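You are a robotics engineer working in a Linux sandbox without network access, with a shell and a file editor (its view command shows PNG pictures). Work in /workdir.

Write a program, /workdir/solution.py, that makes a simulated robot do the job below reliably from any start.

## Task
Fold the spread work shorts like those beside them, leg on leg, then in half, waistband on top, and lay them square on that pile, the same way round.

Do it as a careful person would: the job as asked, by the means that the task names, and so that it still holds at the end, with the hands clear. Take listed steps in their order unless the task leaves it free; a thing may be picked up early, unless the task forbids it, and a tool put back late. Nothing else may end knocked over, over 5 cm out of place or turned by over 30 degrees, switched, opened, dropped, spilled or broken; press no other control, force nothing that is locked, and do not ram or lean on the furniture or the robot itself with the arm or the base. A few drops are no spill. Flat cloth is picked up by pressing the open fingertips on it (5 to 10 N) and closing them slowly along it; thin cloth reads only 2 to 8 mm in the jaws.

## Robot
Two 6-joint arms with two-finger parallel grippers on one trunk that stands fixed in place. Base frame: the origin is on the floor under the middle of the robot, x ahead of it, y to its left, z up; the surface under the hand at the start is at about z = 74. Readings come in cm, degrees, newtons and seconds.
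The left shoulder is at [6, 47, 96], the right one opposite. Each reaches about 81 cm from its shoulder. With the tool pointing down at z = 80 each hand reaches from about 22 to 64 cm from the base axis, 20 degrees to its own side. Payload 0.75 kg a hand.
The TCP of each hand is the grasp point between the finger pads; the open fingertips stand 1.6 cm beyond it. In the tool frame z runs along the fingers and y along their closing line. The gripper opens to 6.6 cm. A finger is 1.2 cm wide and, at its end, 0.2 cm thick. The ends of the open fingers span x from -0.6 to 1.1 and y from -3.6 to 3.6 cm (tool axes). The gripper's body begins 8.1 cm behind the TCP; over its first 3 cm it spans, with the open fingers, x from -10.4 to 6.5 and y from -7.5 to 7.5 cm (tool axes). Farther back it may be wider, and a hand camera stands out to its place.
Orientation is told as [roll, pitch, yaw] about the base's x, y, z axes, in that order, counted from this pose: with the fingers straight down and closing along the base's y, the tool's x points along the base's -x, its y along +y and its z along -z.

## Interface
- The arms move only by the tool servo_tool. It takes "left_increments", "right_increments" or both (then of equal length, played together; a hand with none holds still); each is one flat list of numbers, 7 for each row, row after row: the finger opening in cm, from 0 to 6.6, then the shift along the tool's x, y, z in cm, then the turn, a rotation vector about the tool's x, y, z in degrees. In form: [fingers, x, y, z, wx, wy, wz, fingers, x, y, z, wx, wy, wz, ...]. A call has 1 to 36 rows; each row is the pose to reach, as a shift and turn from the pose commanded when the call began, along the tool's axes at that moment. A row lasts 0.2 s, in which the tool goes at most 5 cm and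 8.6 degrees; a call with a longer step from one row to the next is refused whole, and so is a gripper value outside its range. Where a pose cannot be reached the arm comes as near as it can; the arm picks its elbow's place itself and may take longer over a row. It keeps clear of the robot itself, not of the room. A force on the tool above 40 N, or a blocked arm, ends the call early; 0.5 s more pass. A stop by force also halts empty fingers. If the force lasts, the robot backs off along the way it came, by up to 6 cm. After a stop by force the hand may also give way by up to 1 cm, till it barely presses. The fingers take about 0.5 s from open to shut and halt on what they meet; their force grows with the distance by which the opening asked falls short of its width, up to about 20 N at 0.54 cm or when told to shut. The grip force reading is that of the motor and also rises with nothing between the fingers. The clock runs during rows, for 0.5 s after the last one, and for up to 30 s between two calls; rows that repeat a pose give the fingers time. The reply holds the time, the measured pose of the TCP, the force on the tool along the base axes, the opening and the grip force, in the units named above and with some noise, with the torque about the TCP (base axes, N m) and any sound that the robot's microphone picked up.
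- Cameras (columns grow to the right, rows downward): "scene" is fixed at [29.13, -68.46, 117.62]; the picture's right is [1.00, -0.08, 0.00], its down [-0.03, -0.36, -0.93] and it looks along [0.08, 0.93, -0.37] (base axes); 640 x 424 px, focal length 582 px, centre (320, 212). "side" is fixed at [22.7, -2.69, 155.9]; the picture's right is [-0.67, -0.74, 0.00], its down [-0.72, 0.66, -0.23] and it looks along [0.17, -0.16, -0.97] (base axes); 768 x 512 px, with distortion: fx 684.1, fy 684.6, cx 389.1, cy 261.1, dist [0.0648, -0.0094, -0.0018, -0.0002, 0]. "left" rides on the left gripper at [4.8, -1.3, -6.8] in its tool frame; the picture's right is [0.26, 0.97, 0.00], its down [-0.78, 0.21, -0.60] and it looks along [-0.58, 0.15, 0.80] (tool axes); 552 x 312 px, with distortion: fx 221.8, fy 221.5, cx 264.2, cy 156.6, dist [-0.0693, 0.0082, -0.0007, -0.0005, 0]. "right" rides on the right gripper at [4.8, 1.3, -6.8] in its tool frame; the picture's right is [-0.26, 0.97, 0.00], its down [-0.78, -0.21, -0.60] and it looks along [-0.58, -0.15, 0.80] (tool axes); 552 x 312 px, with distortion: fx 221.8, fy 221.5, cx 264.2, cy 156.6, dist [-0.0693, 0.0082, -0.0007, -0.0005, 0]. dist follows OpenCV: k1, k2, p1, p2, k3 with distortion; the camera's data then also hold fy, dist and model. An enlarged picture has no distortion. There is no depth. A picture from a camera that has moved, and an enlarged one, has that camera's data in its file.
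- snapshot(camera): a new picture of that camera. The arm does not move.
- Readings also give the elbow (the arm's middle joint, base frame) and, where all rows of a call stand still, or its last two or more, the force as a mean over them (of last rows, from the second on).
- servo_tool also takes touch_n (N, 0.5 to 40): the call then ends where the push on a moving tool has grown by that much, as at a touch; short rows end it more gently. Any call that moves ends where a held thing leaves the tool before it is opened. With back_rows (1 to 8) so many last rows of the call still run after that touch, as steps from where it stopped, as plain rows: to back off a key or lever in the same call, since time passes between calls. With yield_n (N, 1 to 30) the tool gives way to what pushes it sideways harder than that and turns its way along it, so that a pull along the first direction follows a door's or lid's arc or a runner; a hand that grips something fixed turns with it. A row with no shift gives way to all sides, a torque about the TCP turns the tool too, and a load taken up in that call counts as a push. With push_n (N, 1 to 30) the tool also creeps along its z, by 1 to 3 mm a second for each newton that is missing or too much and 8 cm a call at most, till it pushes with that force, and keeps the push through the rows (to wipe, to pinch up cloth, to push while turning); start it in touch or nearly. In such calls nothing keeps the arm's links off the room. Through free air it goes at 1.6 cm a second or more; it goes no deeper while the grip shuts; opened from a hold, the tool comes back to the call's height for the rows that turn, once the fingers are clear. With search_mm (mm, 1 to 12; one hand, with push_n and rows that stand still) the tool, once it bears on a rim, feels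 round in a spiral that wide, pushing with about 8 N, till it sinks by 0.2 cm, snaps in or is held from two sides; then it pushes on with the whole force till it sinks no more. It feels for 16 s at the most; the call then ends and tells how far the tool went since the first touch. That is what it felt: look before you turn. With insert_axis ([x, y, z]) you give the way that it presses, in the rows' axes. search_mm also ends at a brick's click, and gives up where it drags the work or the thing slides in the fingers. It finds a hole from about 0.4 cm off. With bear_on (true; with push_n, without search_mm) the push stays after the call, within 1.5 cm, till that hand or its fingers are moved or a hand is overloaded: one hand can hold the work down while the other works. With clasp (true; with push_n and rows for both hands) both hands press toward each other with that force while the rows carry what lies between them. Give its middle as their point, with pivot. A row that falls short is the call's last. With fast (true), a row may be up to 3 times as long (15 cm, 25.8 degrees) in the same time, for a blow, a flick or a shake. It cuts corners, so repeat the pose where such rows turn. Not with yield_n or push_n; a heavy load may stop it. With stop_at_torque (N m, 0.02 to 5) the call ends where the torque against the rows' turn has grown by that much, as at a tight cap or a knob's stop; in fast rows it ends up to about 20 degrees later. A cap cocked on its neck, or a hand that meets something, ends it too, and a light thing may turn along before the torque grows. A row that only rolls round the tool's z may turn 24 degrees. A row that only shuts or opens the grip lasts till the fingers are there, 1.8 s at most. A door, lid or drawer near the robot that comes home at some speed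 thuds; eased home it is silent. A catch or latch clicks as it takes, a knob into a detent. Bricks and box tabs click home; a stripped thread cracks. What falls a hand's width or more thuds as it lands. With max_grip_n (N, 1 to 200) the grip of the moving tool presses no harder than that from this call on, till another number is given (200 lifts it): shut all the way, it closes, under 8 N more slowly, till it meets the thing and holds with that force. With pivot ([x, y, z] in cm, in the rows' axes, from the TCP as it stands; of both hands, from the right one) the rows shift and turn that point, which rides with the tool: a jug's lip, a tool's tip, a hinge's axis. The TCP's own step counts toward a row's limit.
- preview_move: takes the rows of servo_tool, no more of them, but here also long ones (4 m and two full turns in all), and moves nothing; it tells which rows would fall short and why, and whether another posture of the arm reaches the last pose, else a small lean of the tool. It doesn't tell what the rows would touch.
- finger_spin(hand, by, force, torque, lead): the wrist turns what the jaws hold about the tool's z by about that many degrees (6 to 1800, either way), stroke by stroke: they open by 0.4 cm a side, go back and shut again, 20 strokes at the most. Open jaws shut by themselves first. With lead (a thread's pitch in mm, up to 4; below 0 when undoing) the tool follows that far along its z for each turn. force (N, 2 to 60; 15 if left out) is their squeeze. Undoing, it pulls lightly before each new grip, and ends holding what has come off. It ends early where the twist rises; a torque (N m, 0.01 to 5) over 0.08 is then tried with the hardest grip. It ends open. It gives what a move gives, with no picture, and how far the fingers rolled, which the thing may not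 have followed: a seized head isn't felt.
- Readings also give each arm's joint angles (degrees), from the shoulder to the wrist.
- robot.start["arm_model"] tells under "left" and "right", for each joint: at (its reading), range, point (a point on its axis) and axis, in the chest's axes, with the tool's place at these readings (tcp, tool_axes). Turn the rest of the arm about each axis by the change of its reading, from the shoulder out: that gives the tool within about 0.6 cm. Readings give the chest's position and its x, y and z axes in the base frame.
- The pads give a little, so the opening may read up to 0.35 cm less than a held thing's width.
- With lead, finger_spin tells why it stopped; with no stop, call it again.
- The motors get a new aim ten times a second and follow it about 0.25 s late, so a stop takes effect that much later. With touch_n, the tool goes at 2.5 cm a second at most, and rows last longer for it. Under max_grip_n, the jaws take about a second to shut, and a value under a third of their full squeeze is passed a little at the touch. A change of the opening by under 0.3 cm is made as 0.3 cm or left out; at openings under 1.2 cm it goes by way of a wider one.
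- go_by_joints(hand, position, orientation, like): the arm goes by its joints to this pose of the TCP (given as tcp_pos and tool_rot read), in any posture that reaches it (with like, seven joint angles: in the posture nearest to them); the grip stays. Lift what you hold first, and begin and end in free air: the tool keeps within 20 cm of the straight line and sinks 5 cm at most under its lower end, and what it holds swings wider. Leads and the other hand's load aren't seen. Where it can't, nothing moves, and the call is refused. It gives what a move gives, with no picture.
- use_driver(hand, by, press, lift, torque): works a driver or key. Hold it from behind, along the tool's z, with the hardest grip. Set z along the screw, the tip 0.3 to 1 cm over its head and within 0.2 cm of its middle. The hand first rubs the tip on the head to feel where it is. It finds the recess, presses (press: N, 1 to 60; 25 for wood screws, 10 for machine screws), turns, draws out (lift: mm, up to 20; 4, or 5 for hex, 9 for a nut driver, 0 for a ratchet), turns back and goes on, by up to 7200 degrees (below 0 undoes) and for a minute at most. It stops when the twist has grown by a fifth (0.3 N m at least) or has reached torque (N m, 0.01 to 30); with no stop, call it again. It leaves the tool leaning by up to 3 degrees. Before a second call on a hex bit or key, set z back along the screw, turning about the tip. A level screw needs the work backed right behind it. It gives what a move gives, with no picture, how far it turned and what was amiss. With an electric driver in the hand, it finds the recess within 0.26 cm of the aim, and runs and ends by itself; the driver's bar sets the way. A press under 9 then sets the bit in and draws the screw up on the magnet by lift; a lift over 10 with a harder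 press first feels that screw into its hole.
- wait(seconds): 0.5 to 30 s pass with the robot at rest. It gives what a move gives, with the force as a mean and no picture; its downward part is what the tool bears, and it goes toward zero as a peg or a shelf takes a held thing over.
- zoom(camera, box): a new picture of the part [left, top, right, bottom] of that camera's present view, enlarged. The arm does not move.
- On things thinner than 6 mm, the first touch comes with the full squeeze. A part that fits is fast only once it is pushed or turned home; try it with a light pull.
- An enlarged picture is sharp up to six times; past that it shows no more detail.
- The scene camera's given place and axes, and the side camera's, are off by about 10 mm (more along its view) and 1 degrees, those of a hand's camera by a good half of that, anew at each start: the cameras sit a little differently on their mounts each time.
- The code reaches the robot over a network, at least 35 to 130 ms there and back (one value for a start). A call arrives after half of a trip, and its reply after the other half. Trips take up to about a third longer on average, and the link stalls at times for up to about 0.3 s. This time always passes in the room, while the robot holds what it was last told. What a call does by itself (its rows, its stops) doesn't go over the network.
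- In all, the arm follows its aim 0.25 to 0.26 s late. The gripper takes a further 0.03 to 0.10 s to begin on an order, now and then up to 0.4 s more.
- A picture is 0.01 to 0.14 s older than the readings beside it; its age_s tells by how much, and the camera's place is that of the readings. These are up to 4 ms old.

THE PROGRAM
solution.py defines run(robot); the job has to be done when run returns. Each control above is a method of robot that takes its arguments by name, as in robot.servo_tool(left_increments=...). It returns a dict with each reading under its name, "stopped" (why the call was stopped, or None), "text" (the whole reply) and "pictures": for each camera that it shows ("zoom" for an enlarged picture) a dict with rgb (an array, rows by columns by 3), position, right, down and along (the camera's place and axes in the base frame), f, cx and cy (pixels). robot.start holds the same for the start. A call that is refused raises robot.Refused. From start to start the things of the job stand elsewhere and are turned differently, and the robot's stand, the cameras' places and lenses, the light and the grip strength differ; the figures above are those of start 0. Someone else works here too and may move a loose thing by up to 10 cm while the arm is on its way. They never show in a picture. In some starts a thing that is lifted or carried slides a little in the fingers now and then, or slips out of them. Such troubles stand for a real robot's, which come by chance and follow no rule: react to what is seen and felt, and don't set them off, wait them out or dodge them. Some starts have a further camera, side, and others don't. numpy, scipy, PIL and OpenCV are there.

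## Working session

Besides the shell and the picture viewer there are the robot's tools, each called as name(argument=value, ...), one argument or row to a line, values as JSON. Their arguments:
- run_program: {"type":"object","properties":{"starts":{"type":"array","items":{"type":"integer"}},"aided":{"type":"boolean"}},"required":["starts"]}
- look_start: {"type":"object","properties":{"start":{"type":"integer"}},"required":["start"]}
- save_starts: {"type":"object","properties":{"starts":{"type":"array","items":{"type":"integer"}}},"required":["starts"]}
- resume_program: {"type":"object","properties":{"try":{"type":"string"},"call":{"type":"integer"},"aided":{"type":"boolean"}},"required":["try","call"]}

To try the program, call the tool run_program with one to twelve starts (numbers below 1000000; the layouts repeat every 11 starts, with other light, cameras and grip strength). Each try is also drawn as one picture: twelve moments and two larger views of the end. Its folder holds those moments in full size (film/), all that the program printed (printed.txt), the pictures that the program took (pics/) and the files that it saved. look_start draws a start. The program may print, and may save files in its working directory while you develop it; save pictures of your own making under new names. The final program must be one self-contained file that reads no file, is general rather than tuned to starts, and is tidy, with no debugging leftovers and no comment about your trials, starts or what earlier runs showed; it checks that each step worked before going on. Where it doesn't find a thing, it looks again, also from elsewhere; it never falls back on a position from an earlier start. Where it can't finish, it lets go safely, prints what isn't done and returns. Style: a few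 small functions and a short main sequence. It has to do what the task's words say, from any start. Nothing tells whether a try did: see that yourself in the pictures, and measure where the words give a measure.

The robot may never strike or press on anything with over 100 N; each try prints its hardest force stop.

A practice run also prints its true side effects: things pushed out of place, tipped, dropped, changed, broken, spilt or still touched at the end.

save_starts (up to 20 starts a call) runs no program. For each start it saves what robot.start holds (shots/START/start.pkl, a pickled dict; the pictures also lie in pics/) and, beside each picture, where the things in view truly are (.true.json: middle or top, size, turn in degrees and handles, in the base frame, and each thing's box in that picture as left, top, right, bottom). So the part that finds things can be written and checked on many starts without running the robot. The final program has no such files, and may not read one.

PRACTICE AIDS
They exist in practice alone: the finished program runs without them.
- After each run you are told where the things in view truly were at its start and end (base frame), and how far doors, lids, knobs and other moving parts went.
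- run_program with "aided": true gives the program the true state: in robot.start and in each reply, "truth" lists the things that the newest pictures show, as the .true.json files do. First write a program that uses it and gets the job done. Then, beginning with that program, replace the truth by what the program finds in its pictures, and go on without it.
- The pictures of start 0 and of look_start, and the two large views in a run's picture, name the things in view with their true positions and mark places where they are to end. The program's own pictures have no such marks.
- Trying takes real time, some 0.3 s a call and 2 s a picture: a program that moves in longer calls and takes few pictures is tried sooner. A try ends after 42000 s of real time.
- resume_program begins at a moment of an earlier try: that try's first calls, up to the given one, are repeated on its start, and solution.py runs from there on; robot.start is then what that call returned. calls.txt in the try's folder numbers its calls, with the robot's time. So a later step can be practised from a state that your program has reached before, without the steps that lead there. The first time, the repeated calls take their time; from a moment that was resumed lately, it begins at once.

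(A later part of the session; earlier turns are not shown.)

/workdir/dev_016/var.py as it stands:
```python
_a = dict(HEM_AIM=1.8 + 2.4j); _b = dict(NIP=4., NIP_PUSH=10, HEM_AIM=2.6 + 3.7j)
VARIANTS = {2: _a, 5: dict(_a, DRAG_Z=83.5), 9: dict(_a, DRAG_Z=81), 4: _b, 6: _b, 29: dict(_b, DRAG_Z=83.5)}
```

```bash
cd /workdir; cat dev/p_job.py; cat dev/var.py; cat dev/dbg2.py
```

```text
# ---------------------------------------------------------------- the job

SURVEY = [(30 + 26j, 112, 46 + 10j), (48 + 40j, 104, 42 + 8j), (28 + 20j, 92, 50 + 16j),
          (54 + 24j, 97, 50 + 2j), (36 + 44j, 96, 52 + 22j)]
WATCH = (42 - 20j, 104, 47 + 8j)
EMPTY = .06
NIP, NIP_INSET, NIP_PUSH = 4.2, 1.4, 10
WAIST_AIM, HEM_AIM = .7 + 1.4j, .3 + .4j
FOLD_PUSH, DRAG_Z, STRETCH, TOP, ROLL = 9, 82., -.2, (27, 103), 25


def survey(rig):
    """Look at the spread shorts from many sides, to find them and the errors of both arms."""
    for _ in range(3):
        views = [rig.look(hand) for hand in HANDS]
        for point, z, target in SURVEY:
            rig.move(left=[viewpoint("left", point, z, target)],
                     right=[viewpoint("right", point.conjugate(), z, target.conjugate())])
            views += [rig.look(hand) for hand in HANDS]
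        shorts, agreement = calibrate(views, SPREAD, vote(views, SPREAD, Frame(23, 0), 30, 32), rig.errors)
        if agreement > .88 and align(views, SPREAD, shorts)[1] > .7:
            return shorts
        rig.errors.update({hand: np.zeros(12) for hand in HANDS})
    raise Trouble("could not find the spread shorts")


def find_spread(rig, guess):
    return search(rig, SPREAD, guess, .5, left=(guess(21 + 15j), 100, guess(34 + 9j)), right=WATCH)[0]


def out_of_reach(shorts):
    """By how much the left hand falls short of the far waist corner, or comes too near the robot at the hem."""
    return max(abs(shorts(46 - 14j) - plan(SHOULDER["left"])) - 72.5, 22.5 - shorts(2 - 30j).real)


def slide_into_reach(rig, shorts):
    """Slide the shorts under the fingertips to where the left hand reaches all their corners."""
    for attempt in range(4):
        if out_of_reach(shorts) < attempt / 2:
            return shorts
        goal = Frame(np.clip(shorts.origin.real, 22.5, 23.5) + 27.5j, 0.)
        shift = goal(25.5) - shorts(25.5)
        # A pull in line with their middle does not turn them.
        spot = 25.5 + 18 * (1j + np.clip(np.cos(np.angle(shift / unit(shorts.angle))) - shorts.angle / 25, -.3, .3))
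        tip, axes = touch_down(rig, {"left": reach("left", shorts(spot), TABLE_Z, -60, level=True)}, OPEN)["left"]
        shift = goal(spot) - shorts(spot)
        rig.move(push=4, step=2.8, left=[(tip, axes)] * 6 + [(tip + xyz(shift + unit(heading(shift))), axes)])
        rig.move(left=[raised(rig.pose("left"), 8)])
        shorts = find_spread(rig, goal)
    if out_of_reach(shorts) > 2:
        raise Trouble("could not slide the shorts into reach")
    return shorts


def take_corner(rig, corner, inward):
    """Pinch a corner with the left hand and lift it a little; gives the hand's yaw, or None if it is empty."""
    middle = corner + inward * (NIP_INSET + NIP / 2)
    yaw = outward("left", middle)
    yaw += wrap(heading(inward) - 90 - yaw, 180)
    axes = reach("left", corner, TABLE_Z, yaw, level=True)[1]
    pinch(rig, {"left": (xyz(middle, TABLE_Z), axes)}, NIP, NIP_PUSH, inward * NIP / 2)
    rig.move(left=[raised(rig.pose("left"), 3.5)] * 2)
    if rig.gap("left") > EMPTY:
        return yaw
    let_go(rig, "left")


def grip_depth(rig):
    """How far from its corner the cloth is held: a whole pleat reads thick, the bare tip of the corner thin."""
    return (NIP_INSET + NIP) * np.interp(rig.gap("left"), [.24, .44], [.1, 1.])


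def carry_over(rig, yaw, goal, z, goal_yaw, height, lean=0.):
    """Carry the held corner in an arc to the goal; tells whether it is still held there."""
    start, way = rig.pose("left")[0], []
    for phase in np.linspace(0, np.pi, 15)[1:]:
        s = (1 - np.cos(phase)) / 2
        turned = yaw + (goal_yaw - yaw) * s
        tip, axes = reach("left", plan(start) + (goal - plan(start)) * s,
                          start[2] + (z - start[2]) * s + height * np.sin(phase), turned)
        way.append((tip, rotation(xyz(1j * unit(turned)) * lean * s) @ axes))
    rig.move(left=way)
    if rig.gap("left") > EMPTY:
        rig.settle(left=way[-1])
    return rig.gap("left") > EMPTY


def lay_waist_over(rig, shorts):
    """Lay the left corner of the waistband on the right one."""
    inward = -.6 - .8j
    for _ in range(3):
        yaw = take_corner(rig, shorts(WAIST), inward * unit(shorts.angle))
        if yaw is not None:
            shorts = search(rig, LOWER_LEG, shorts, .45, right=WATCH)[0]
            goal = shorts((WAIST + inward * grip_depth(rig)).conjugate() + WAIST_AIM)
            held = carry_over(rig, yaw, goal, 77.3, -28, 10)
            let_go(rig, "left")
            if held:
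                return shorts
        shorts = find_spread(rig, shorts)
    raise Trouble("could not keep hold of the waistband")


def lay_hem_over(rig, shorts):
    """Lay the left hem taut on the right one, and brush the pinched corner out."""
    inward = .6 - .8j
    guess = Frame(shorts(24 + 25j) - HEM * unit(shorts.angle - 47), shorts.angle - 47)
    for _ in range(3):
        leg = search(rig, LOOSE_LEG, guess, .55, swing=24, left=(shorts(14 + 12j), 100, shorts(25 + 12j)))[0]
        yaw = take_corner(rig, leg(HEM), inward * unit(leg.angle))
        if yaw is None:
            continue
        shorts = search(rig, LOWER_LEG, shorts, .45, right=WATCH)[0]
        goal = shorts((HEM + inward * grip_depth(rig)).conjugate() + HEM_AIM)
        if carry_over(rig, yaw, complex(max(goal.real, 22.5), goal.imag), 76.8, -15, 14.5, lean=13):
            tip, axes = rig.pose("left")
            stroke = [(xyz(plan(tip) - 1j * way, z), axes) for way, z in ((2.5, 76.2), (5, 75.6), (10, 75.6), (10, 85))]
            rig.move(step=2.7, left=[(tip, axes, OPEN)] * 2 + stroke)
            return shorts
        let_go(rig, "left")
    raise Trouble("could not keep hold of the hem")


def check_leg_on_leg(rig, shorts):
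    """Make sure that the legs lie on each other; gives their place."""
    seen, views = search(rig, LEG_ON_LEG, shorts, .4, left=(shorts(14 + 6j), 102, shorts(25 - 8j)), right=WATCH)
    if excess(views, LEG_ON_LEG, seen) > 5.5:
        raise Trouble("the legs do not lie on each other")
    return shorts if abs(seen(20 - 15j) - shorts(20 - 15j)) < 2 else seen


def find_pile(rig):
    pile = search(rig, PILE, Frame(47 - 50j, 0), .45, 26, 32, right=(28 - 48j, 108, 48 - 48j))[0]
    return search(rig, PILE, pile, .65, right=(pile(-9), 106, pile(0)))[0]


def holding(line, z, width):
    """Both hands' poses on the half fold, the left hand at the line's origin.

    They never twist about the closing line, which would work the cloth out of the jaws.
    """
    places = {"left": (line(0), line.angle - 90), "right": (line(-1j * width), line.angle + 90)}
    return {hand: leaning(hand, xyz(point, z), tool(yaw, ROLL, yaw), line.angle) for hand, (point, yaw) in places.items()}


def line_through(left, right):
    return Frame(left, heading(left - right) - 90), abs(left - right)


def move_fold(rig, way, width, **how):
    poses = [holding(line, z, width) for line, z in way]
    rig.move(**{hand: [pose[hand] for pose in poses] for hand in HANDS}, **how)


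def take_half_fold(rig, shorts):
    """Pinch both legs at the half fold with both hands and lift it a little; gives its line and width."""
    for least in (.45, .35, EMPTY):
        line, width = line_through(*(shorts(GRASP[hand]) for hand in HANDS))
        move_fold(rig, [(line, 90)], width)
        pinch(rig, holding(line, TABLE_Z + .3, width), OPEN, FOLD_PUSH)
        line, width = line_through(*map(rig.point, HANDS))
        move_fold(rig, [(line, 78), (line, 81)], width + STRETCH)
        if min(map(rig.gap, HANDS)) > least:
            return line, width + STRETCH
        move_fold(rig, [(line, 76.5)], width)
        let_go(rig, *HANDS)
        shorts = check_leg_on_leg(rig, shorts)
    raise Trouble("could not pinch the half fold")


def fold_in_half(rig, shorts):
    """Lift the shorts by the half fold and lay them down waistband up; the right hand holds on."""
    line, width = take_half_fold(rig, shorts)
    end, (out, top) = Frame(38.5 + 12j, 7.), TOP
    move_fold(rig, [(Frame(line(.5 * (z - 81)), line.angle), z) for z in np.linspace(81, top, 8)[1:]], width)
    move_fold(rig, [(Frame(end(out), end.angle), top)] * 2, width, step=3)
    move_fold(rig, [(Frame(end(out * s), end.angle), np.interp(s, [.08, 1], [77.5, top]))
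                    for s in np.linspace(1, 0, 17)[1:]], width)
    if min(map(rig.gap, HANDS)) < EMPTY:
        raise Trouble("the shorts slipped out of a hand while being folded in half")
    let_go(rig, "left")
    return end.angle


def dragging(point, z, angle):
    """The right hand's pose on the packet's corner; close to its own base it leans clear of it."""
    return reach("right", point, z, angle + 90, np.interp(abs(point - plan(SHOULDER["right"])), [21, 30], [-10, 10]))


def drag_along(rig, poses, lookout):
    """Lead the held corner through the poses while the left hand goes to its lookout."""
    (tip, axes), (to_tip, to_axes) = rig.pose("left"), viewpoint("left", *lookout)
    rig.move(right=poses, left=[(tip + (to_tip - tip) * s, rotation(turn_of(to_axes @ axes.T) * s) @ axes)
                                for s in np.linspace(0, 1, len(poses) + 1)[1:]])
    if rig.gap("right") < EMPTY:
        raise Trouble("the folded shorts slipped out of the hand")


def drag_onto_pile(rig, angle, pile):
    """Draw the folded shorts onto the pile, steering by what the left hand's camera sees."""
    held = Frame(rig.point("right"), angle)
    packet = search(rig, PACKET, Frame(held(24 + 25j), angle), .5, 5, left=(held(6 + 46j), 104, held(16 + 18j)))[0]
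    diagonal, angle = -packet.own(held.origin), packet.angle
    middle = complex(diagonal.real - 12.8, (diagonal.imag - 5) / 2)
    for rest in (36, 21, 10, 0):
        path, angles = plan_drag(rig.point("right"), angle, pile(-middle), pile)
        if not rest:
            path, angles = plan_drag(path[0], angle, pile.origin - middle * unit(angles[-1]), pile)
        ahead = np.r_[np.cumsum(abs(np.diff(path))[::-1])[::-1], 0]
        stop = max(1, np.argmin(abs(ahead - rest)))
        poses = list(map(dragging, path, np.interp(ahead, [0, 14], [79.8, DRAG_Z]), angles))
        held = Frame(path[stop], angles[stop])
        drag_along(rig, poses[1:stop + 1], (held(15 + 15j) + 28j if rest > 30 else 38 + 2j, 110, held(15 + 15j)))
        if rest:
            angle = packet_heading(rig.look("left"), Frame(rig.point("right"), held.angle), diagonal, pile)
    rig.settle(right=dragging(path[-1], 79.3, angles[-1]))
    let_go(rig, "right")


def packet_heading(view, held, diagonal, pile):
    """How the folded shorts have swung about the held corner, judged by their edges beside the pile."""
    points, normals, doubt = view.edges(PACKET.z)
    keep = (doubt < .8) & ((abs(pile.own(points).real) > 16) | (abs(pile.own(points).imag) > 18))
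    angles, scores = held.angle + np.arange(-20, 20.1, .5), []
    for angle in angles:
        frame = Frame(held.origin + diagonal * unit(angle), angle)
        good, index = PACKET.pair(frame, points[keep], normals[keep], 3)
        scores.append(np.exp(-(PACKET.misfit(frame, points[keep][good], index) / 1.2) ** 2).sum())
    return angles[np.argmax(scores - .01 * (angles - held.angle) ** 2)]


def check_pile(rig, pile):
    seen, views = search(rig, PILE, pile, .3, 6, 8, right=(pile(-12), 109, pile(-5)))
    if excess(views, PILE, seen) > 4:
        raise Trouble("the shorts do not lie square on the pile")


def run(robot):
    rig = Rig(robot)
    try:
        shorts = slide_into_reach(rig, survey(rig))
        shorts = lay_hem_over(rig, lay_waist_over(rig, shorts))
        shorts = check_leg_on_leg(rig, shorts)
        pile = find_pile(rig)
        drag_onto_pile(rig, fold_in_half(rig, shorts), pile)
        check_pile(rig, pile)
    except (Trouble, robot.Refused) as trouble:
        print("The job is not done:", trouble)
        let_go(rig, *HANDS)
_n = dict(NIP=3.2, NIP_INSET=1.3, NIP_PUSH=7); _p = dict(TOP=(20.5, 94.5)); _m = dict(TOP=(23.5, 98.5))
VARIANTS = {11: _p, 12: {}, 13: _n, 14: _p, 15: dict(_p, **_n), 16: _m, 17: {}, 18: _p, 8: {}, 9: _m, 10: dict(_m, **_n), 19: _m}

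import pickle, time, sys, traceback
np.set_printoptions(precision=1, suppress=True, linewidth=200)
LOG = open('log.txt', 'w', buffering=1); SHOTS = []; SPY = []
def fmt(x):
    if isinstance(x, Frame): return f'F({fmt(complex(x.origin))},{x.angle:.1f})'
    if isinstance(x, (complex, float)): return str(np.round(x, 1))
    if isinstance(x, (tuple, list)): return '(' + ' '.join(fmt(y) for y in x if not isinstance(y, list) or not y or not isinstance(y[0], View)) + ')'
    if isinstance(x, np.ndarray): return str(np.round(x, 1)) if x.size < 9 else f'[{fmt(x[0])}..{fmt(x[-1])}]'
    return str(x)
def log(*a): print(*map(fmt, a), file=LOG)
def stage():
    f = sys._getframe(); names = []
    while f: names.append(f.f_code.co_name); f = f.f_back
    return ([n for n in names if n in STAGES] or ['end'])[-1]
STAGES = 'survey slide_into_reach lay_waist_over lay_hem_over check_leg_on_leg find_pile fold_in_half drag_onto_pile check_pile'.split()
class Spy:
    def __init__(s, r): s.r = r; s.start = r.start; s.Refused = r.Refused; s.truth = r.start.get('truth'); s.last = r.start; s.rig = None; s.n = 1; s.conv = None
    def keep(s, r, cam, key):
        s.n += 1; s.truth = r.get('truth'); tag = stage()
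        SHOTS.append(dict(tag=tag, cam=cam, zoom=key == 'zoom', pic=r['pictures'][key], state={k: v for k, v in s.last.items() if k not in ('pictures', 'truth')}, truth=s.truth, errors={h: e.copy() for h, e in s.rig.errors.items()}, call=s.n))
        T = true_shorts(s)
        if T and s.conv and cam in HANDS and key != 'zoom': P = np.array(T['own_corners'] + [T['neck']]); log(f' #{s.n} {tag} {cam}', s.conv(plan(P)), P[:, 2], T['top_z'])
        return r
    def snapshot(s, camera): return s.keep(s.r.snapshot(camera=camera), camera, camera)
    def zoom(s, camera, box): return s.keep(s.r.zoom(camera=camera, box=box), camera, 'zoom')
    def servo_tool(s, **k):
        s.n += 1; t = s.last['t']; s.last = l = s.r.servo_tool(**k); s.rig.reading = l
        extra = [x for x in l['text'].split('\n') if not x.startswith(('left_', 'right_', 't:', 'chest')) and 'joints allow' not in x]
        out = f"  #{s.n} t={l['t']:.1f} ({l['t']-t:.1f})"
        for h in HANDS:
            if h + '_increments' in k: out += f" n={len(k[h+'_increments'])//7} {h[0].upper()} {s.rig.pose(h)[0]} rot={np.round(l[h+'_tool_rot']).astype(int)} F={np.round(l[h+'_ft_force']).astype(int)} gap={l[h+'_finger_gap']}"
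        log(out, 'push' if 'push_n' in k else '', str(extra) if extra else ''); return l
def true_shorts(spy):
    T = [t for t in spy.truth or [] if 'own_corners' in t]
    return T[0] if T else None
def traced(name, after=None):
    inner = globals()[name]
    def outer(*a, **k):
        r = inner(*a, **k); log('>', name, *[x.name for x in a if isinstance(x, Outline)], r)
        if after: after(r)
        return r
    globals()[name] = outer
def _surveyed(S):
    spy = SPY[0]; T = [t for t in spy.start.get('truth') or [] if 'own_corners' in t]
    if not T: return
    C0 = plan(np.array(T[0]['own_corners'])); T0 = Frame(complex((C0[0] + C0[1]) / 2), float(heading(C0[2] + C0[3] - C0[0] - C0[1])))
    spy.conv = lambda p: S(T0.own(p)); print('calib', f'Frame(origin=({complex(S.origin).real}+{complex(S.origin).imag}j), angle=({float(S.angle)}))', f'Frame(origin=({T0.origin.real}+{T0.origin.imag}j), angle=({T0.angle}))', file=LOG)
def _extra(*cams):
    def take(r):
        for c in cams:
            try: SPY[0].snapshot(c)
            except SPY[0].Refused: pass
    return take
_Rig = Rig
def Rig(robot): robot.rig = _Rig(robot); return robot.rig
traced('survey', _surveyed); traced('lay_hem_over', _extra('scene', 'side')); traced('fold_in_half', _extra('scene', 'side'))
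for _n in 'calibrate find excess packet_heading plan_drag check_leg_on_leg take_half_fold'.split(): traced(_n)
PILES = []; PAT = True; traced('find_pile', PILES.append)
_run = run
def run(robot):
    sid = start_id(robot); log('start', sid, str(VARIANTS.get(sid, ''))); globals().update(VARIANTS.get(sid, {})); spy = Spy(robot); SPY.append(spy)
    def say(*a, **k):
        _print(*a, **k)
        if not k: _print('PRINT', *a, file=LOG)
    import builtins; _print = builtins.print; globals()['print'] = say
    try:
        _run(spy)
        def result(name):
            spy.snapshot('right'); T = true_shorts(spy); P = [t for t in spy.truth or [] if 'own_corners' not in t and t['centre'][2] > 75.6]
            if T and P:
                P = Frame(complex(*P[0]['centre'][:2]), P[0]['yaw'] + 90); log(name, P, P.own(plan(np.array(T['own_corners'] + [T['neck']]))), 'rect', P.own(plan(np.array(T['corners']))), np.array(T['corners'])[:, 2], 'mid', P.own(complex(*T['centre'][:2])), 'top', T['top_z'])
        result('RESULT'); spy.zoom('left', [176, 60, 376, 200])
        if PILES and PAT:
            pile, rig = PILES[0], spy.rig
            for p in (-11.3 + 10j, -11.3 - 8j):
                st = touch_down(rig, {'right': reach('right', pile(p), 79.3, pile.angle, level=True)}, OPEN)['right']
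                rig.move(push=5, right=[st] * 9); rig.move(right=[raised(rig.pose('right'), 6)])
            rig.move(right=[viewpoint('right', pile(-12), 109, pile(-5))]); result('PATTED'); spy.zoom('left', [176, 60, 376, 200])
    except Exception: log(traceback.format_exc()); raise
    finally: pickle.dump(SHOTS, open('shots.pkl', 'wb'))
```

```bash
cd /workdir; cat dev/ev.py dev/ends.py dev/dragev.py dev/drag2.py dev/mock3.py dev/build.py; ls runs | tail -30; ls runs/017_start9
```

```text
import sys; sys.path.insert(0,'/workdir/dev')
from tv import *
import re
np.set_printoptions(precision=1,suppress=True,linewidth=220)
class Run:
    def __init__(s,r):
        s.name=r; s.S=load(r); s.L=open(f'/workdir/runs/{r}/log.txt').read()
        c=[l for l in s.L.split('\n') if l.startswith('calib')][0].replace('np.float64','').replace('np.complex128','')
        s.Sf,s.T0=[eval(x) for x in re.findall(r"Frame\(origin=\([^)]*\), angle=\([^)]*\)\)",c)]
    def conv(s,p): return s.Sf(s.T0.own(p))
    def shots(s,tag,cam=None,zoom=False): return [q for q in s.S if q['tag']==tag and (cam is None or q['cam'] in cam) and q['zoom']==zoom]
    def C(s,Q):
        T=[shorts(q) for q in Q if shorts(q)]
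        return s.conv(plan(np.array(T[0]['own_corners']+[T[0]['neck']]))) if T else None
    def pile(s,q):
        P=[t for t in q['truth'] or [] if 'own_corners' not in t and t['centre'][2]>75.6]
        return Frame(s.conv(complex(*P[0]['centre'][:2])),P[0]['yaw']+90+s.Sf.angle-s.T0.angle) if P else None
def tip(q,h):
    p=rd(q['state'],h); tw=joint_twists(h,*p)@q['errors'][h][:6]; return p[0]+tw[3:]
def r1(*a): return ' '.join(str(np.round(x,1)) if not isinstance(x,str) else x for x in a)
def scatter(sets,box,s,outline=None):
    x0,x1,y0,y1=box; im=np.full((int((x1-x0)*s),int((y1-y0)*s),3),255,np.uint8); f=lambda p:(int((y1-p.imag)*s),int((x1-p.real)*s))
    for g in range(-100,100,5):
        cv2.line(im,f(complex(g,y0)),f(complex(g,y1)),(225,225,225) if g else (150,150,150)); cv2.line(im,f(complex(x0,g)),f(complex(x1,g)),(225,225,225) if g else (150,150,150))
    for k,P in enumerate(sets):
        c=tuple(int(v) for v in cv2.cvtColor(np.uint8([[[k*37%180,255,200]]]),cv2.COLOR_HSV2RGB)[0,0])
        for p in P: cv2.circle(im,f(p),1,c,-1)
    if outline is not None: cv2.polylines(im,[np.array([f(p) for p in outline])],False,(0,0,0),1)
    return im
# ends.py run-prefix : top view of the end state with the pile's true box, and the oblique zoom
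import sys; sys.path.insert(0,'/workdir/dev')
from ev import *
import os
ims=[]
for d in sorted(glob.glob(f'/workdir/runs/{sys.argv[1]}_start*'),key=lambda d:int(d.split('start')[-1])):
    n=os.path.basename(d)
    if sys.argv[2:] and n.split('start')[-1] not in sys.argv[2:]: continue
    r=Run(n); Q=r.shots('check_pile',['right'])
    if not Q: continue
    P=r.pile(Q[0]); im,f=topview(view(Q[0]),P,(-20,20,-20,20),8,78.5)
    cv2.polylines(im,[np.array([f(P(p)) for p in (13.9+15.85j,13.9-15.85j,-13.9-15.85j,-13.9+15.85j)])],True,(255,0,0),1)
    cv2.putText(im,n[4:],(4,14),0,.5,(255,0,0),1); z=[q for q in r.S if q['zoom']][0]['pic']['rgb']; z=cv2.resize(z,(457,320),interpolation=cv2.INTER_AREA)[:,68:388]
    ims+=[im,z]
sheet(ims,'/workdir/view/s.png',6,320)
import sys; sys.path.insert(0,'/workdir/dev')
from ev import *
for s in sys.argv[2:]:
    r=Run(f'{sys.argv[1]}_start{s}')
    Q=r.shots('drag_onto_pile',['left']); P=r.pile(r.shots('find_pile')[0])
    if not Q: continue
    H=[float(x) for x in re.findall(r'> packet_heading (\S+)',r.L)]
    pk=re.findall(r'> find the folded shorts \(F\(\S+,(\S+)\)',r.L)[-1]
    pl=re.findall(r'> plan_drag .*?\) \[(.*)\]\)',r.L)
    print('==',s,r1('pile',P.origin,P.angle),'packet',pk,re.findall(r'> find_pile (.*)',r.L),re.findall(r'> find the folded shorts (.*)',r.L))
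    C0=r.C(Q[:1]); b0=plan(tip(Q[0],'right'))
    for q,h in zip(Q,[float(pk)]+H):
        C=r.C([q]); b=plan(tip(q,'right'))
        if C is None: continue
        print('  ',r1('B',b,'est',h,'true',float(pk)+heading((C-b)/(C0-b0)),'len',abs(C-b)-abs(C0-b0)))
    C=r.C(r.shots('check_pile')); b=complex(*map(float,re.findall(r'R \[ *(\S+) +(\S+) +\S+ *\] rot=\S[^LR]*gap=0',r.L)[-1]))
    print('  ',r1('B',P.own(b),'end',float(pk)+heading((C-b)/(C0-b0))-P.angle,'len',abs(C-b)-abs(C0-b0),'diag',(C0[4]-b0)/unit(float(pk))))
import sys; sys.path.insert(0,'/workdir/dev')
from ev import *
exec(open('/workdir/dev/p_drag.py').read())
def data():
    D=[]
    for s in [7,18,29,51,2,3,4,6,8,10]:
        r=Run(f'015_start{s}'); P=r.pile(r.shots('pile')[-1]); B=plan(tip(r.shots('laid')[0],'right'))
        a=float([l for l in r.L.split('\n') if l.startswith('packet')][0].split()[1])
        for k,l in enumerate([l for l in r.L.split('\n') if l.startswith('CHECK')][:5]):
            w=l.split(); B2=complex(w[1]); a2=float(w[3])
            path=polyline([B,B+12*unit(-58),B2] if k==0 else [B,B2])
            m=wrap(heading(B2-B)-a+90)-90
            D.append((s,k,path,a,a2,P,m)); B,a=B2,a2
    return D
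def trail2(paths,angle,pile,r0,ratio,shift,margin,soft=2):
    Bp=BEARING+shift
    angles=np.full(len(paths),float(angle)); load=1+np.tanh((abs(Bp)-r0)/3)
    for here,there in zip(paths.T[:-1],paths.T[1:]):
        move,turn=(there-here)[:,None],np.zeros(len(paths))
        for _ in range(6):
            arms=Bp*unit(angles+np.degrees(turn)/2)[:,None]; over=pile.own(arms+(here+there)[:,None]/2)
            on=(1+np.tanh((PILE_SIZE.real/2+margin-abs(over.real))/soft))*(1+np.tanh((PILE_SIZE.imag/2+margin-abs(over.imag))/soft))
            drag=load*(1+ratio*on)/(abs(move+1j*turn[:,None]*arms)+.05*abs(move)+1e-6)
            turn=-(drag*(move/(1j*arms)).real*abs(arms)**2).sum(1)/(drag*abs(arms)**2).sum(1)
        angles+=np.degrees(turn)
    return angles
if __name__=='__main__':
    D=data(); use=[d for d in D if not(d[0] in(29,51) and d[1]>1) and d[6]>-215]
    res=lambda x,D:np.array([trail2(d[2],d[3],d[5],x[0],x[1],complex(x[2],x[3]),x[4])[0]-d[4] for d in D])
    x0=np.array([10,1.1,0,0,1.]); print(res(x0,D).reshape(-1,5)); print(np.array([d[6] for d in D]).reshape(-1,5))
    x=least_squares(lambda x:np.r_[res(x,use),(x-x0)/[3,1,1,1,1]],x0,loss='soft_l1',f_scale=2).x; print(np.round(x,2)); print(res(x,D).reshape(-1,5), res(x,use).std())
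# offline dry run of the motions with vision stubbed
import sys; sys.argv,ids=sys.argv[:1],sys.argv[1:]
exec(open('/workdir/dev/mock2.py').read())
for i in ids:
    r=Robot(int(i)); g=r.g={}; exec(compile(open('/workdir/solution.py').read(),'solution.py','exec'),g); F=g['Frame']
    C=np.array(r.truth[0]['own_corners']); x,y,a=PILES[int(i)%11]
    g['calibrate']=lambda *a:(F(complex(*(C[0]+C[1])[:2]/2),0.),1.); g['align']=lambda v,o,f,*a:(f,1.); g['excess']=lambda *a:0
    g['find']=lambda v,o,f,*k:(F(complex(x,y),a) if o is g['PILE'] else f,1.); g['packet_heading']=lambda v,h,*k:h.angle+2
    class S: tag=''
    r.spy=S; g['run'](r); print(i,'t',round(r.st['t']),'calls',r.n,r.bad)
import sys, pickle, glob, os
ids={}
for d in glob.glob('/workdir/shots/*'):
    s=pickle.load(open(d+'/start.pkl','rb')); ids[int(os.path.basename(d))]=[round(float(v),1) for v in s['pictures']['side']['position']]
src=''.join(open('/workdir/dev/'+f).read()+'\n' for f in sys.argv[1:])
src+=f'''
IDS={ids}
def start_id(robot):
    p=robot.snapshot(camera='side')['pictures']['side']['position']
    return min(IDS,key=lambda k: np.linalg.norm(np.array(IDS[k])-p))
'''
open('/workdir/solution.py','w').write(src); compile(src,'s','exec')
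015_start4
015_start5
015_start51
015_start6
015_start7
015_start8
016_start0
016_start1
016_start10
016_start2
016_start29
016_start3
016_start4
016_start5
016_start6
016_start7
016_start8
016_start9
017_start10
017_start11
017_start12
017_start13
017_start14
017_start15
017_start16
017_start17
017_start18
017_start19
017_start8
017_start9
calls.txt
film
film.png
log.txt
pics
printed.txt
shots.pkl
solution.py
```

```bash
cd /workdir; cat runs/017_start9/log.txt | cut -c1-260
```

```text
start 9 {'TOP': (23.5, 98.5)}
  #4 t=2.4 (2.4) n=8 L [ 30.1  26.  111.4] rot=[  1  -6 -58] F=[ 0  1 -4] gap=6.61 n=8 R [ 30.3 -26.1 112. ] rot=[-2 -7 59] F=[5 6 5] gap=6.61  
  #7 t=4.6 (2.2) n=8 L [ 48.   39.8 104.2] rot=[   6  -20 -116] F=[-10  -1  -5] gap=6.61 n=8 R [ 47.8 -40.2 104.3] rot=[ -5 -20 115] F=[-10   1  -4] gap=6.61  
  #10 t=7.7 (3.1) n=12 L [27.9 20.5 92.3] rot=[  6 -22 -26] F=[-3  7 -1] gap=6.61 n=12 R [ 27.5 -20.4  91.7] rot=[ -6 -22  26] F=[-1 -4  1] gap=6.61  
  #13 t=10.8 (3.1) n=12 L [54.2 23.4 97. ] rot=[   4  -17 -114] F=[-14   5  -4] gap=6.61 n=12 R [ 54.2 -23.5  96.7] rot=[ -4 -16 114] F=[-13  -5  -4] gap=6.61  
  #16 t=12.9 (2.1) n=7 L [35.8 44.2 96. ] rot=[  6 -22 -70] F=[7 0 2] gap=6.61 n=7 R [ 36.3 -44.5  95.6] rot=[ -6 -23  70] F=[6 0 1] gap=6.61  
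> calibrate the spread shorts (F((22.5+6.8j),-0.6) 1.0)
> survey F((22.5+6.8j),-0.6)
calib Frame(origin=(22.49017963099448+6.753174535476718j), angle=(-0.5698056462362111)) Frame(origin=(22.5+7.000000000000002j), angle=(-0.17923543049628282))
  #19 t=15.8 (2.9) n=10 L [48.5 24.9 76.5] rot=[  1   2 -63] F=[-7  5  3] gap=6.61  
  #20 t=16.6 (0.8) n=1 L [48.4 24.5 75.5] rot=[  1   2 -63] F=[-8  4  3] gap=6.61  
  #21 t=20.0 (3.4) n=14 L [49.  45.  74.3] rot=[  1   1 -64] F=[ 7 -5  8] gap=6.61 push 
  #22 t=21.1 (1.1) n=3 L [47.8 46.  81.7] rot=[ -1   2 -63] F=[-1  0 -5] gap=6.61  
  #23 t=23.3 (2.2) n=8 L [ 43.7  42.9 100. ] rot=[  3  -3 -40] F=[ 0  1 -5] gap=6.61 n=8 R [ 41.9 -20.  104.3] rot=[ -6 -18  94] F=[-7 -4 -4] gap=6.61  
 #24 slide_into_reach left [22.7+57.9j 22.6 -4.7j 69.6 +6.4j 70.8+45.8j 70.2+26.3j] [74.2 74.5 74.5 75.  74.2] 75.7
 #25 slide_into_reach right [22.7+57.9j 22.6 -4.7j 69.6 +6.4j 70.8+45.8j 70.2+26.3j] [74.2 74.5 74.5 75.  74.2] 75.7
> find the spread shorts (F((22.4+27j),-0.1) 0.7)
  #26 t=26.4 (3.1) n=11 L [69.2 42.8 77.8] rot=[  2 -23 -41] F=[-6  0  2] gap=4.19  
  #27 t=27.1 (0.7) n=1 L [68.5 44.  75.8] rot=[  2 -23 -40] F=[ 3 -1  2] gap=4.19  
  #28 t=30.5 (3.4) n=14 L [68.3 43.1 74.6] rot=[  3 -24 -40] F=[ 3  2 13] gap=0.7 push 
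  #29 t=31.6 (1.1) n=3 L [66.8 42.6 75.9] rot=[  0 -22 -40] F=[15  2 -6] gap=0.63  
 #30 lay_waist_over right [24.4+58.7j 22.7 -3.4j 70.9 +7.1j 68. +43.4j 71.2+27.j ] [74.2 74.4 74.5 75.2 74.2] 77.6
> find the right leg (F((23.7+28.2j),-1.8) 0.7)
  #31 t=35.4 (3.8) n=16 L [69.4 12.5 79. ] rot=[  4 -39 -33] F=[3 0 3] gap=0.59  
  #32 t=36.2 (0.8) n=1 L [68.3 13.  76.4] rot=[  4 -38 -32] F=[11 -6 -2] gap=0.59  
  #33 t=37.0 (0.8) n=1 L [68.  12.9 76.1] rot=[  3 -37 -33] F=[-3  1 -2] gap=0.59  
  #34 t=38.9 (1.9) n=6 L [67.8 13.  84.3] rot=[  3 -36 -33] F=[-1 -1 -5] gap=6.59  
  #35 t=41.9 (3.0) n=12 L [ 38.   40.  100.7] rot=[  2  -2 -17] F=[ 7 -3  2] gap=6.59  
 #36 lay_hem_over left [49.4+52.4j 22.7 -3.4j 70.9 +7.j  71.1+12.7j 71.4+25.9j] [74.3 74.4 74.5 77.4 75.3] 78.3
> find the hem of the left leg (F((25.6+31j),-47.4) 0.9)
  #37 t=44.5 (2.6) n=9 L [47.2 49.1 76.9] rot=[  2   2 -14] F=[-4 -1  3] gap=4.19  
  #38 t=45.2 (0.7) n=1 L [48.  49.1 75.2] rot=[  1   2 -14] F=[-8 -1  3] gap=4.19  
  #39 t=48.6 (3.4) n=14 L [49.3 48.4 74.2] rot=[  2   0 -13] F=[ 5  5 13] gap=0.4 push 
  #40 t=49.8 (1.2) n=3 L [47.8 47.2 76.9] rot=[  1   2 -13] F=[ 3  0 -6] gap=0.38  
 #41 lay_hem_over right [48.5+48.6j 22.7 -3.4j 70.9 +7.j  71.1+12.9j 71.4+26.j ] [75.4 74.4 74.5 77.2 75.1] 78.2
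> find the right leg (F((23.7+28.2j),-1.9) 0.6)
  #42 t=54.8 (5.0) n=22 L [26.4  0.8 77.3] rot=[  3  11 -17] F=[-5 12  2] gap=0.4  
  #43 t=55.5 (0.7) n=1 L [25.7  0.2 76.7] rot=[  2  12 -17] F=[-5 13  2] gap=0.4  
  #44 t=58.3 (2.8) n=9 L [23.4 -5.5 83.3] rot=[  3  13 -16] F=[ 0  0 -5] gap=6.55  
> lay_hem_over F((23.7+28.2j),-1.9)
  #47 t=61.4 (3.1) n=12 L [ 37.5  34.1 102. ] rot=[  2  -6 -69] F=[ 0  0 -5] gap=6.55  
 #48 check_leg_on_leg left [24.3 -2.j  22.6 -3.4j 70.9 +6.9j 68.6 +6.6j 71.1+24.8j] [77.  74.2 74.3 77.  76.3] 77.3
 #49 check_leg_on_leg right [24.3 -2.j  22.6 -3.4j 70.9 +6.9j 68.6 +6.6j 71.1+24.8j] [77.  74.2 74.3 77.  76.3] 77.3
> find the shorts folded leg on leg (F((23.7+28.1j),-2.5) 0.9)
> excess the shorts folded leg on leg 1.6
> check_leg_on_leg F((23.7+28.2j),-1.9)
  #50 t=64.2 (2.8) n=11 R [ 27.7 -48.1 107.7] rot=[-1 -9 14] F=[4 0 4] gap=6.61  
 #51 find_pile right [24.3 -2.j  22.6 -3.4j 70.9 +6.9j 68.6 +6.6j 71.1+24.8j] [77.  74.2 74.3 77.  76.3] 77.3
> find the pile (F((42.7-47.9j),-8.1) 0.9)
  #52 t=65.5 (1.3) n=3 R [ 33.3 -47.2 105.8] rot=[2 3 5] F=[-6 -2 -4] gap=6.61  
 #53 find_pile right [24.3 -2.j  22.6 -3.4j 70.9 +6.9j 68.6 +6.6j 71.1+24.8j] [77.  74.2 74.3 77.  76.3] 77.3
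> find the pile (F((43.1-47.6j),-7.7) 0.9)
> find_pile F((43.1-47.6j),-7.7)
  #54 t=68.7 (3.2) n=13 L [44.2 22.6 90.6] rot=[  1 -23 -97] F=[-8  4 -2] gap=6.55 n=13 R [43.5  2.5 89.8] rot=[  0 -26  84] F=[-10 -12   0] gap=6.61  
  #55 t=70.5 (1.8) n=6 L [44.6 21.8 77.1] rot=[  1 -24 -98] F=[3 0 3] gap=6.55 n=6 R [42.7  2.  77.2] rot=[ -1 -28  86] F=[1 1 4] gap=6.61  
  #56 t=71.2 (0.7) n=1 L [43.9 22.  75.8] rot=[  0 -24 -98] F=[ 2 -2  4] gap=6.55 n=1 R [42.5  1.5 75.7] rot=[ -1 -26  85] F=[ 1 -1  3] gap=6.61  
  #57 t=80.4 (9.2) n=14 L [44.1 22.  74.7] rot=[  0 -24 -98] F=[-3  3 12] gap=0.76 n=14 R [43.1  2.7 74.6] rot=[ -1 -28  84] F=[-4 -6 13] gap=0.85 push 
  #58 t=81.5 (1.1) n=3 L [43.1 22.6 79.9] rot=[ -2 -22 -96] F=[ 1 -3 -7] gap=0.74 n=3 R [42.   1.8 78.4] rot=[  2 -24  86] F=[ 1  1 -6] gap=0.83  
> take_half_fold (F((44.1+22j),-2.8) 19.1)
  #59 t=83.7 (2.2) n=8 L [53.3 21.7 99.5] rot=[  1 -22 -95] F=[-13   4  -6] gap=0.72 n=8 R [52.1  2.4 97.9] rot=[-29 -24  99] F=[ 2  2 -5] gap=0.77  
  #60 t=85.5 (1.8) n=6 L [62.2 15.1 98.4] rot=[ 19 -20 -91] F=[-13   6  -3] gap=0.7 n=6 R [ 64.   -3.9 100.5] rot=[-50 -20 115] F=[-17 -10  -4] gap=0.76  
  #61 t=89.5 (4.0) n=16 L [38.7 12.1 77.1] rot=[  1 -23 -87] F=[ 8 -6 -5] gap=0.7 n=16 R [41.2 -7.5 77.1] rot=[ -2 -26  96] F=[10  6 -5] gap=0.68  
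  #62 t=91.6 (2.1) n=6 L [38.  12.2 85.4] rot=[  1 -22 -86] F=[ 0  0 -6] gap=6.61  
> fold_in_half 7.0
  #65 t=94.0 (2.4) n=9 L [ 41.5  38.7 104. ] rot=[  4 -16 -80] F=[-1 -1 -4] gap=6.61  
 #66 drag_onto_pile left [54.3 -9.8j 59.4 -9.8j 65.3 +3.3j 64.3 +1.8j 62. +20.4j] [74.1 74.2 74.2 76.7 76. ] 79.2
> find the folded shorts (F((62.9+21j),7.6) 1.0)
> plan_drag ([(41.2-7.4j)..(29.4-56j)] [7.6..-7.7])
  #67 t=97.3 (3.3) n=12 L [ 49.2  19.5 111.2] rot=[   4  -10 -104] F=[-7  4 -4] gap=6.61 n=12 R [ 52.  -32.5  81.8] rot=[-11   4 132] F=[10  6 -5] gap=0.67  
 #68 drag_onto_pile left [62.1-27.9j 69. -25.8j 66.3-11.7j 66.2-13.8j 54.2 +0.5j] [74.1 74.2 74.2 76.7 76. ] 84.3
> packet_heading 39.6
> plan_drag ([(52-32.5j)..(29.4-56j)] [39.6..-7.7])
  #69 t=100.0 (2.7) n=10 L [ 37.    2.6 109.8] rot=[  6 -14 -76] F=[-9 14 -9] gap=6.61 n=10 R [ 46.7 -45.8  82.1] rot=[-12   4 113] F=[ 9  2 -4] gap=0.67  
 #70 drag_onto_pile left [57.6-42.7j 64.6-42.9j 67.2-30.2j 66.7-31.8j 59.8-14.6j] [74.1 74.1 74.2 76.9 76. ] 84.5
> packet_heading 20.1
> plan_drag ([(46.7-45.8j)..(29.4-56j)] [20.1..-7.7])
  #71 t=102.7 (2.7) n=10 L [ 38.    1.4 109.2] rot=[  7 -18 -85] F=[ 10 -15   9] gap=6.61 n=10 R [ 38.3 -51.3  81.6] rot=[-12   2  92] F=[ 8  1 -4] gap=0.67  
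 #72 drag_onto_pile left [54.9-54.8j 57.3-54.6j 62.5-42.3j 62. -44.3j 61.1-25.5j] [77.3 77.8 74.1 76.8 75.7] 83.9
> packet_heading 0.5
> plan_drag ([38.3-51.3j 36.2-52.1j 34.3-52.6j 32.8-53.1j 31.5-53.5j 30.5-54.1j 29.8-54.9j 29.4-56.j ] [  0.5  -3.   -5.9  -8.3  -9.9 -10.6 -10.2  -8.4])
> plan_drag ([38.3-51.3j 35.7-52.2j 33.7-52.8j 32.2-53.2j 31.1-53.6j 30.3-54.j  29.8-54.7j 29.3-55.8j] [  0.5  -3.8  -6.9  -9.1 -10.5 -11.  -10.5  -9. ])
  #73 t=104.9 (2.2) n=7 L [ 38.1   1.8 110. ] rot=[  8 -22 -96] F=[ 10 -14   5] gap=6.61 n=7 R [ 29.4 -55.9  80.2] rot=[-2 -1 79] F=[3 1 2] gap=0.65  
  #74 t=105.6 (0.7) n=1 R [ 29.2 -56.   79.4] rot=[-1  0 80] F=[0 1 4] gap=0.65  
  #75 t=112.6 (7.0) n=6 R [ 28.8 -55.9  87.4] rot=[ 1 -1 80] F=[ 0  1 -5] gap=6.61  
  #76 t=115.4 (2.8) n=11 R [ 31.3 -46.5 109.6] rot=[2 6 7] F=[-5 -1 -6] gap=6.61  
 #77 check_pile right [45.1-61.9j 47.5-62.3j 56.1-51.3j 54. -53.1j 57. -34.6j] [77.4 78.  77.4 79.5 79.4] 80.5
> find the pile (F((42.3-47.7j),-1.6) 0.7)
> excess the pile 2.4
 #78 end right [45.1-61.9j 47.5-62.3j 56.1-51.3j 54. -53.1j 57. -34.6j] [77.4 78.  77.4 79.5 79.4] 80.5
RESULT F((43.6-47.4j),-7.0) [ 3.7-13.8j  6.1-13.9j 13.2 -1.8j 11.4 -3.8j 12. +14.9j] rect [  6.1-13.9j  11.7+15.6j -14.8+14.1j -13.1-14.1j] [78.  77.9 78.4 77.8] mid (-2.6+1.8j) top 80.5
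  #80 t=118.1 (2.7) n=10 R [ 33.7 -35.9  82. ] rot=[ 2 -2 -9] F=[ 1 -2  2] gap=6.61  
  #81 t=118.9 (0.8) n=1 R [ 33.3 -36.1  80.7] rot=[ 2 -1 -9] F=[1 0 4] gap=6.61  
  #82 t=121.2 (2.3) n=9 R [ 33.3 -36.1  78.8] rot=[ 2 -1 -9] F=[1 1 4] gap=6.61 push 
  #83 t=122.2 (1.0) n=2 R [ 32.7 -36.4  85.2] rot=[ 1  0 -9] F=[ 0  1 -5] gap=6.61  
  #84 t=124.4 (2.2) n=8 R [ 31.6 -53.5  82.2] rot=[ 1 -3 -8] F=[1 1 4] gap=6.61  
  #85 t=125.1 (0.7) n=1 R [ 30.7 -54.   80.8] rot=[ 1 -2 -9] F=[1 1 3] gap=6.61  
  #86 t=127.5 (2.4) n=9 R [ 30.8 -54.2  79.2] rot=[ 0 -2 -9] F=[ 2 -1  4] gap=6.61 push 
  #87 t=128.4 (0.9) n=2 R [ 30.2 -54.1  85.7] rot=[ 1 -1 -9] F=[-1 -1 -5] gap=6.61  
  #88 t=130.2 (1.8) n=6 R [ 31.3 -46.1 109. ] rot=[3 5 7] F=[-6 -1 -5] gap=6.61  
 #89 end right [45.1-61.9j 47.5-62.3j 56.1-51.3j 54. -53.1j 56.9-34.6j] [77.4 78.  77.4 79.5 79.4] 80.2
PATTED F((43.6-47.4j),-7.0) [ 3.7-13.8j  6.1-13.9j 13.2 -1.8j 11.4 -3.8j 11.9+14.9j] rect [  6.1-13.9j  11.7+15.6j -14.9+14.1j -14.4-13.1j] [78.  77.9 78.3 79.9] mid (-2.6+1.8j) top 80.2
```

```bash
cd /workdir; python3 dev/ends.py 017; cat dev/tv.py | head -60
```

```text
# tv.py cols x0,x1,y0,y1 scale z cam tags run ... : calibrated top views from hand cameras
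import sys,pickle,glob; sys.path.insert(0,'/workdir/dev')
exec(open('/workdir/dev/p_geo.py').read()+open('/workdir/dev/p_vis.py').read())
from sheet import sheet
def rd(st,h):
    R=Rotation.from_euler('xyz',st[h+'_tool_rot'],degrees=True).as_matrix()@DOWN
    return st[h+'_tcp_pos']+1.6*R[:,2],R
def load(n): return pickle.load(open(glob.glob(f'/workdir/runs/{n}/shots.pkl')[0],'rb'))
def view(q): return View(q['cam'],q['pic'],rd(q['state'],q['cam']),q['errors'])
def topview(v,F,box,s,z):
    x0,x1,y0,y1=box; X,Y=np.meshgrid(np.arange(x1,x0,-1/s),np.arange(y1,y0,-1/s),indexing='ij')
    p=v.pixels(F(X+1j*Y).ravel(),z).reshape(X.shape)
    return cv2.remap(v.picture['rgb'],np.float32(p.real),np.float32(p.imag),cv2.INTER_LINEAR),lambda p:(int((y1-F.own(p).imag)*s),int((x1-F.own(p).real)*s))
def shorts(q):
    T=[t for t in q['truth'] or [] if 'own_corners' in t]
    return T[0] if T else None
if __name__=='__main__':
    cols=int(sys.argv[1]); box=eval(sys.argv[2]); s=float(sys.argv[3]); z=float(sys.argv[4]); ims=[]
    for r in sys.argv[7:]:
        for q in load(r):
            if q['cam'] in sys.argv[5] and q['tag'] in sys.argv[6].split(',') and not q['zoom']:
                im,f=topview(view(q),Frame(0,0),box,s,z); T=shorts(q)
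                for c in (T['own_corners']+[T['neck']] if T else []): cv2.circle(im,f(complex(*c[:2])),2,(255,0,0),-1)
                cv2.putText(im,f"{r[4:]} {q['tag']}",(4,14),0,.5,(255,0,0),1); ims.append(im)
    sheet(ims,'/workdir/view/s.png',cols,ims[0].shape[1])
```

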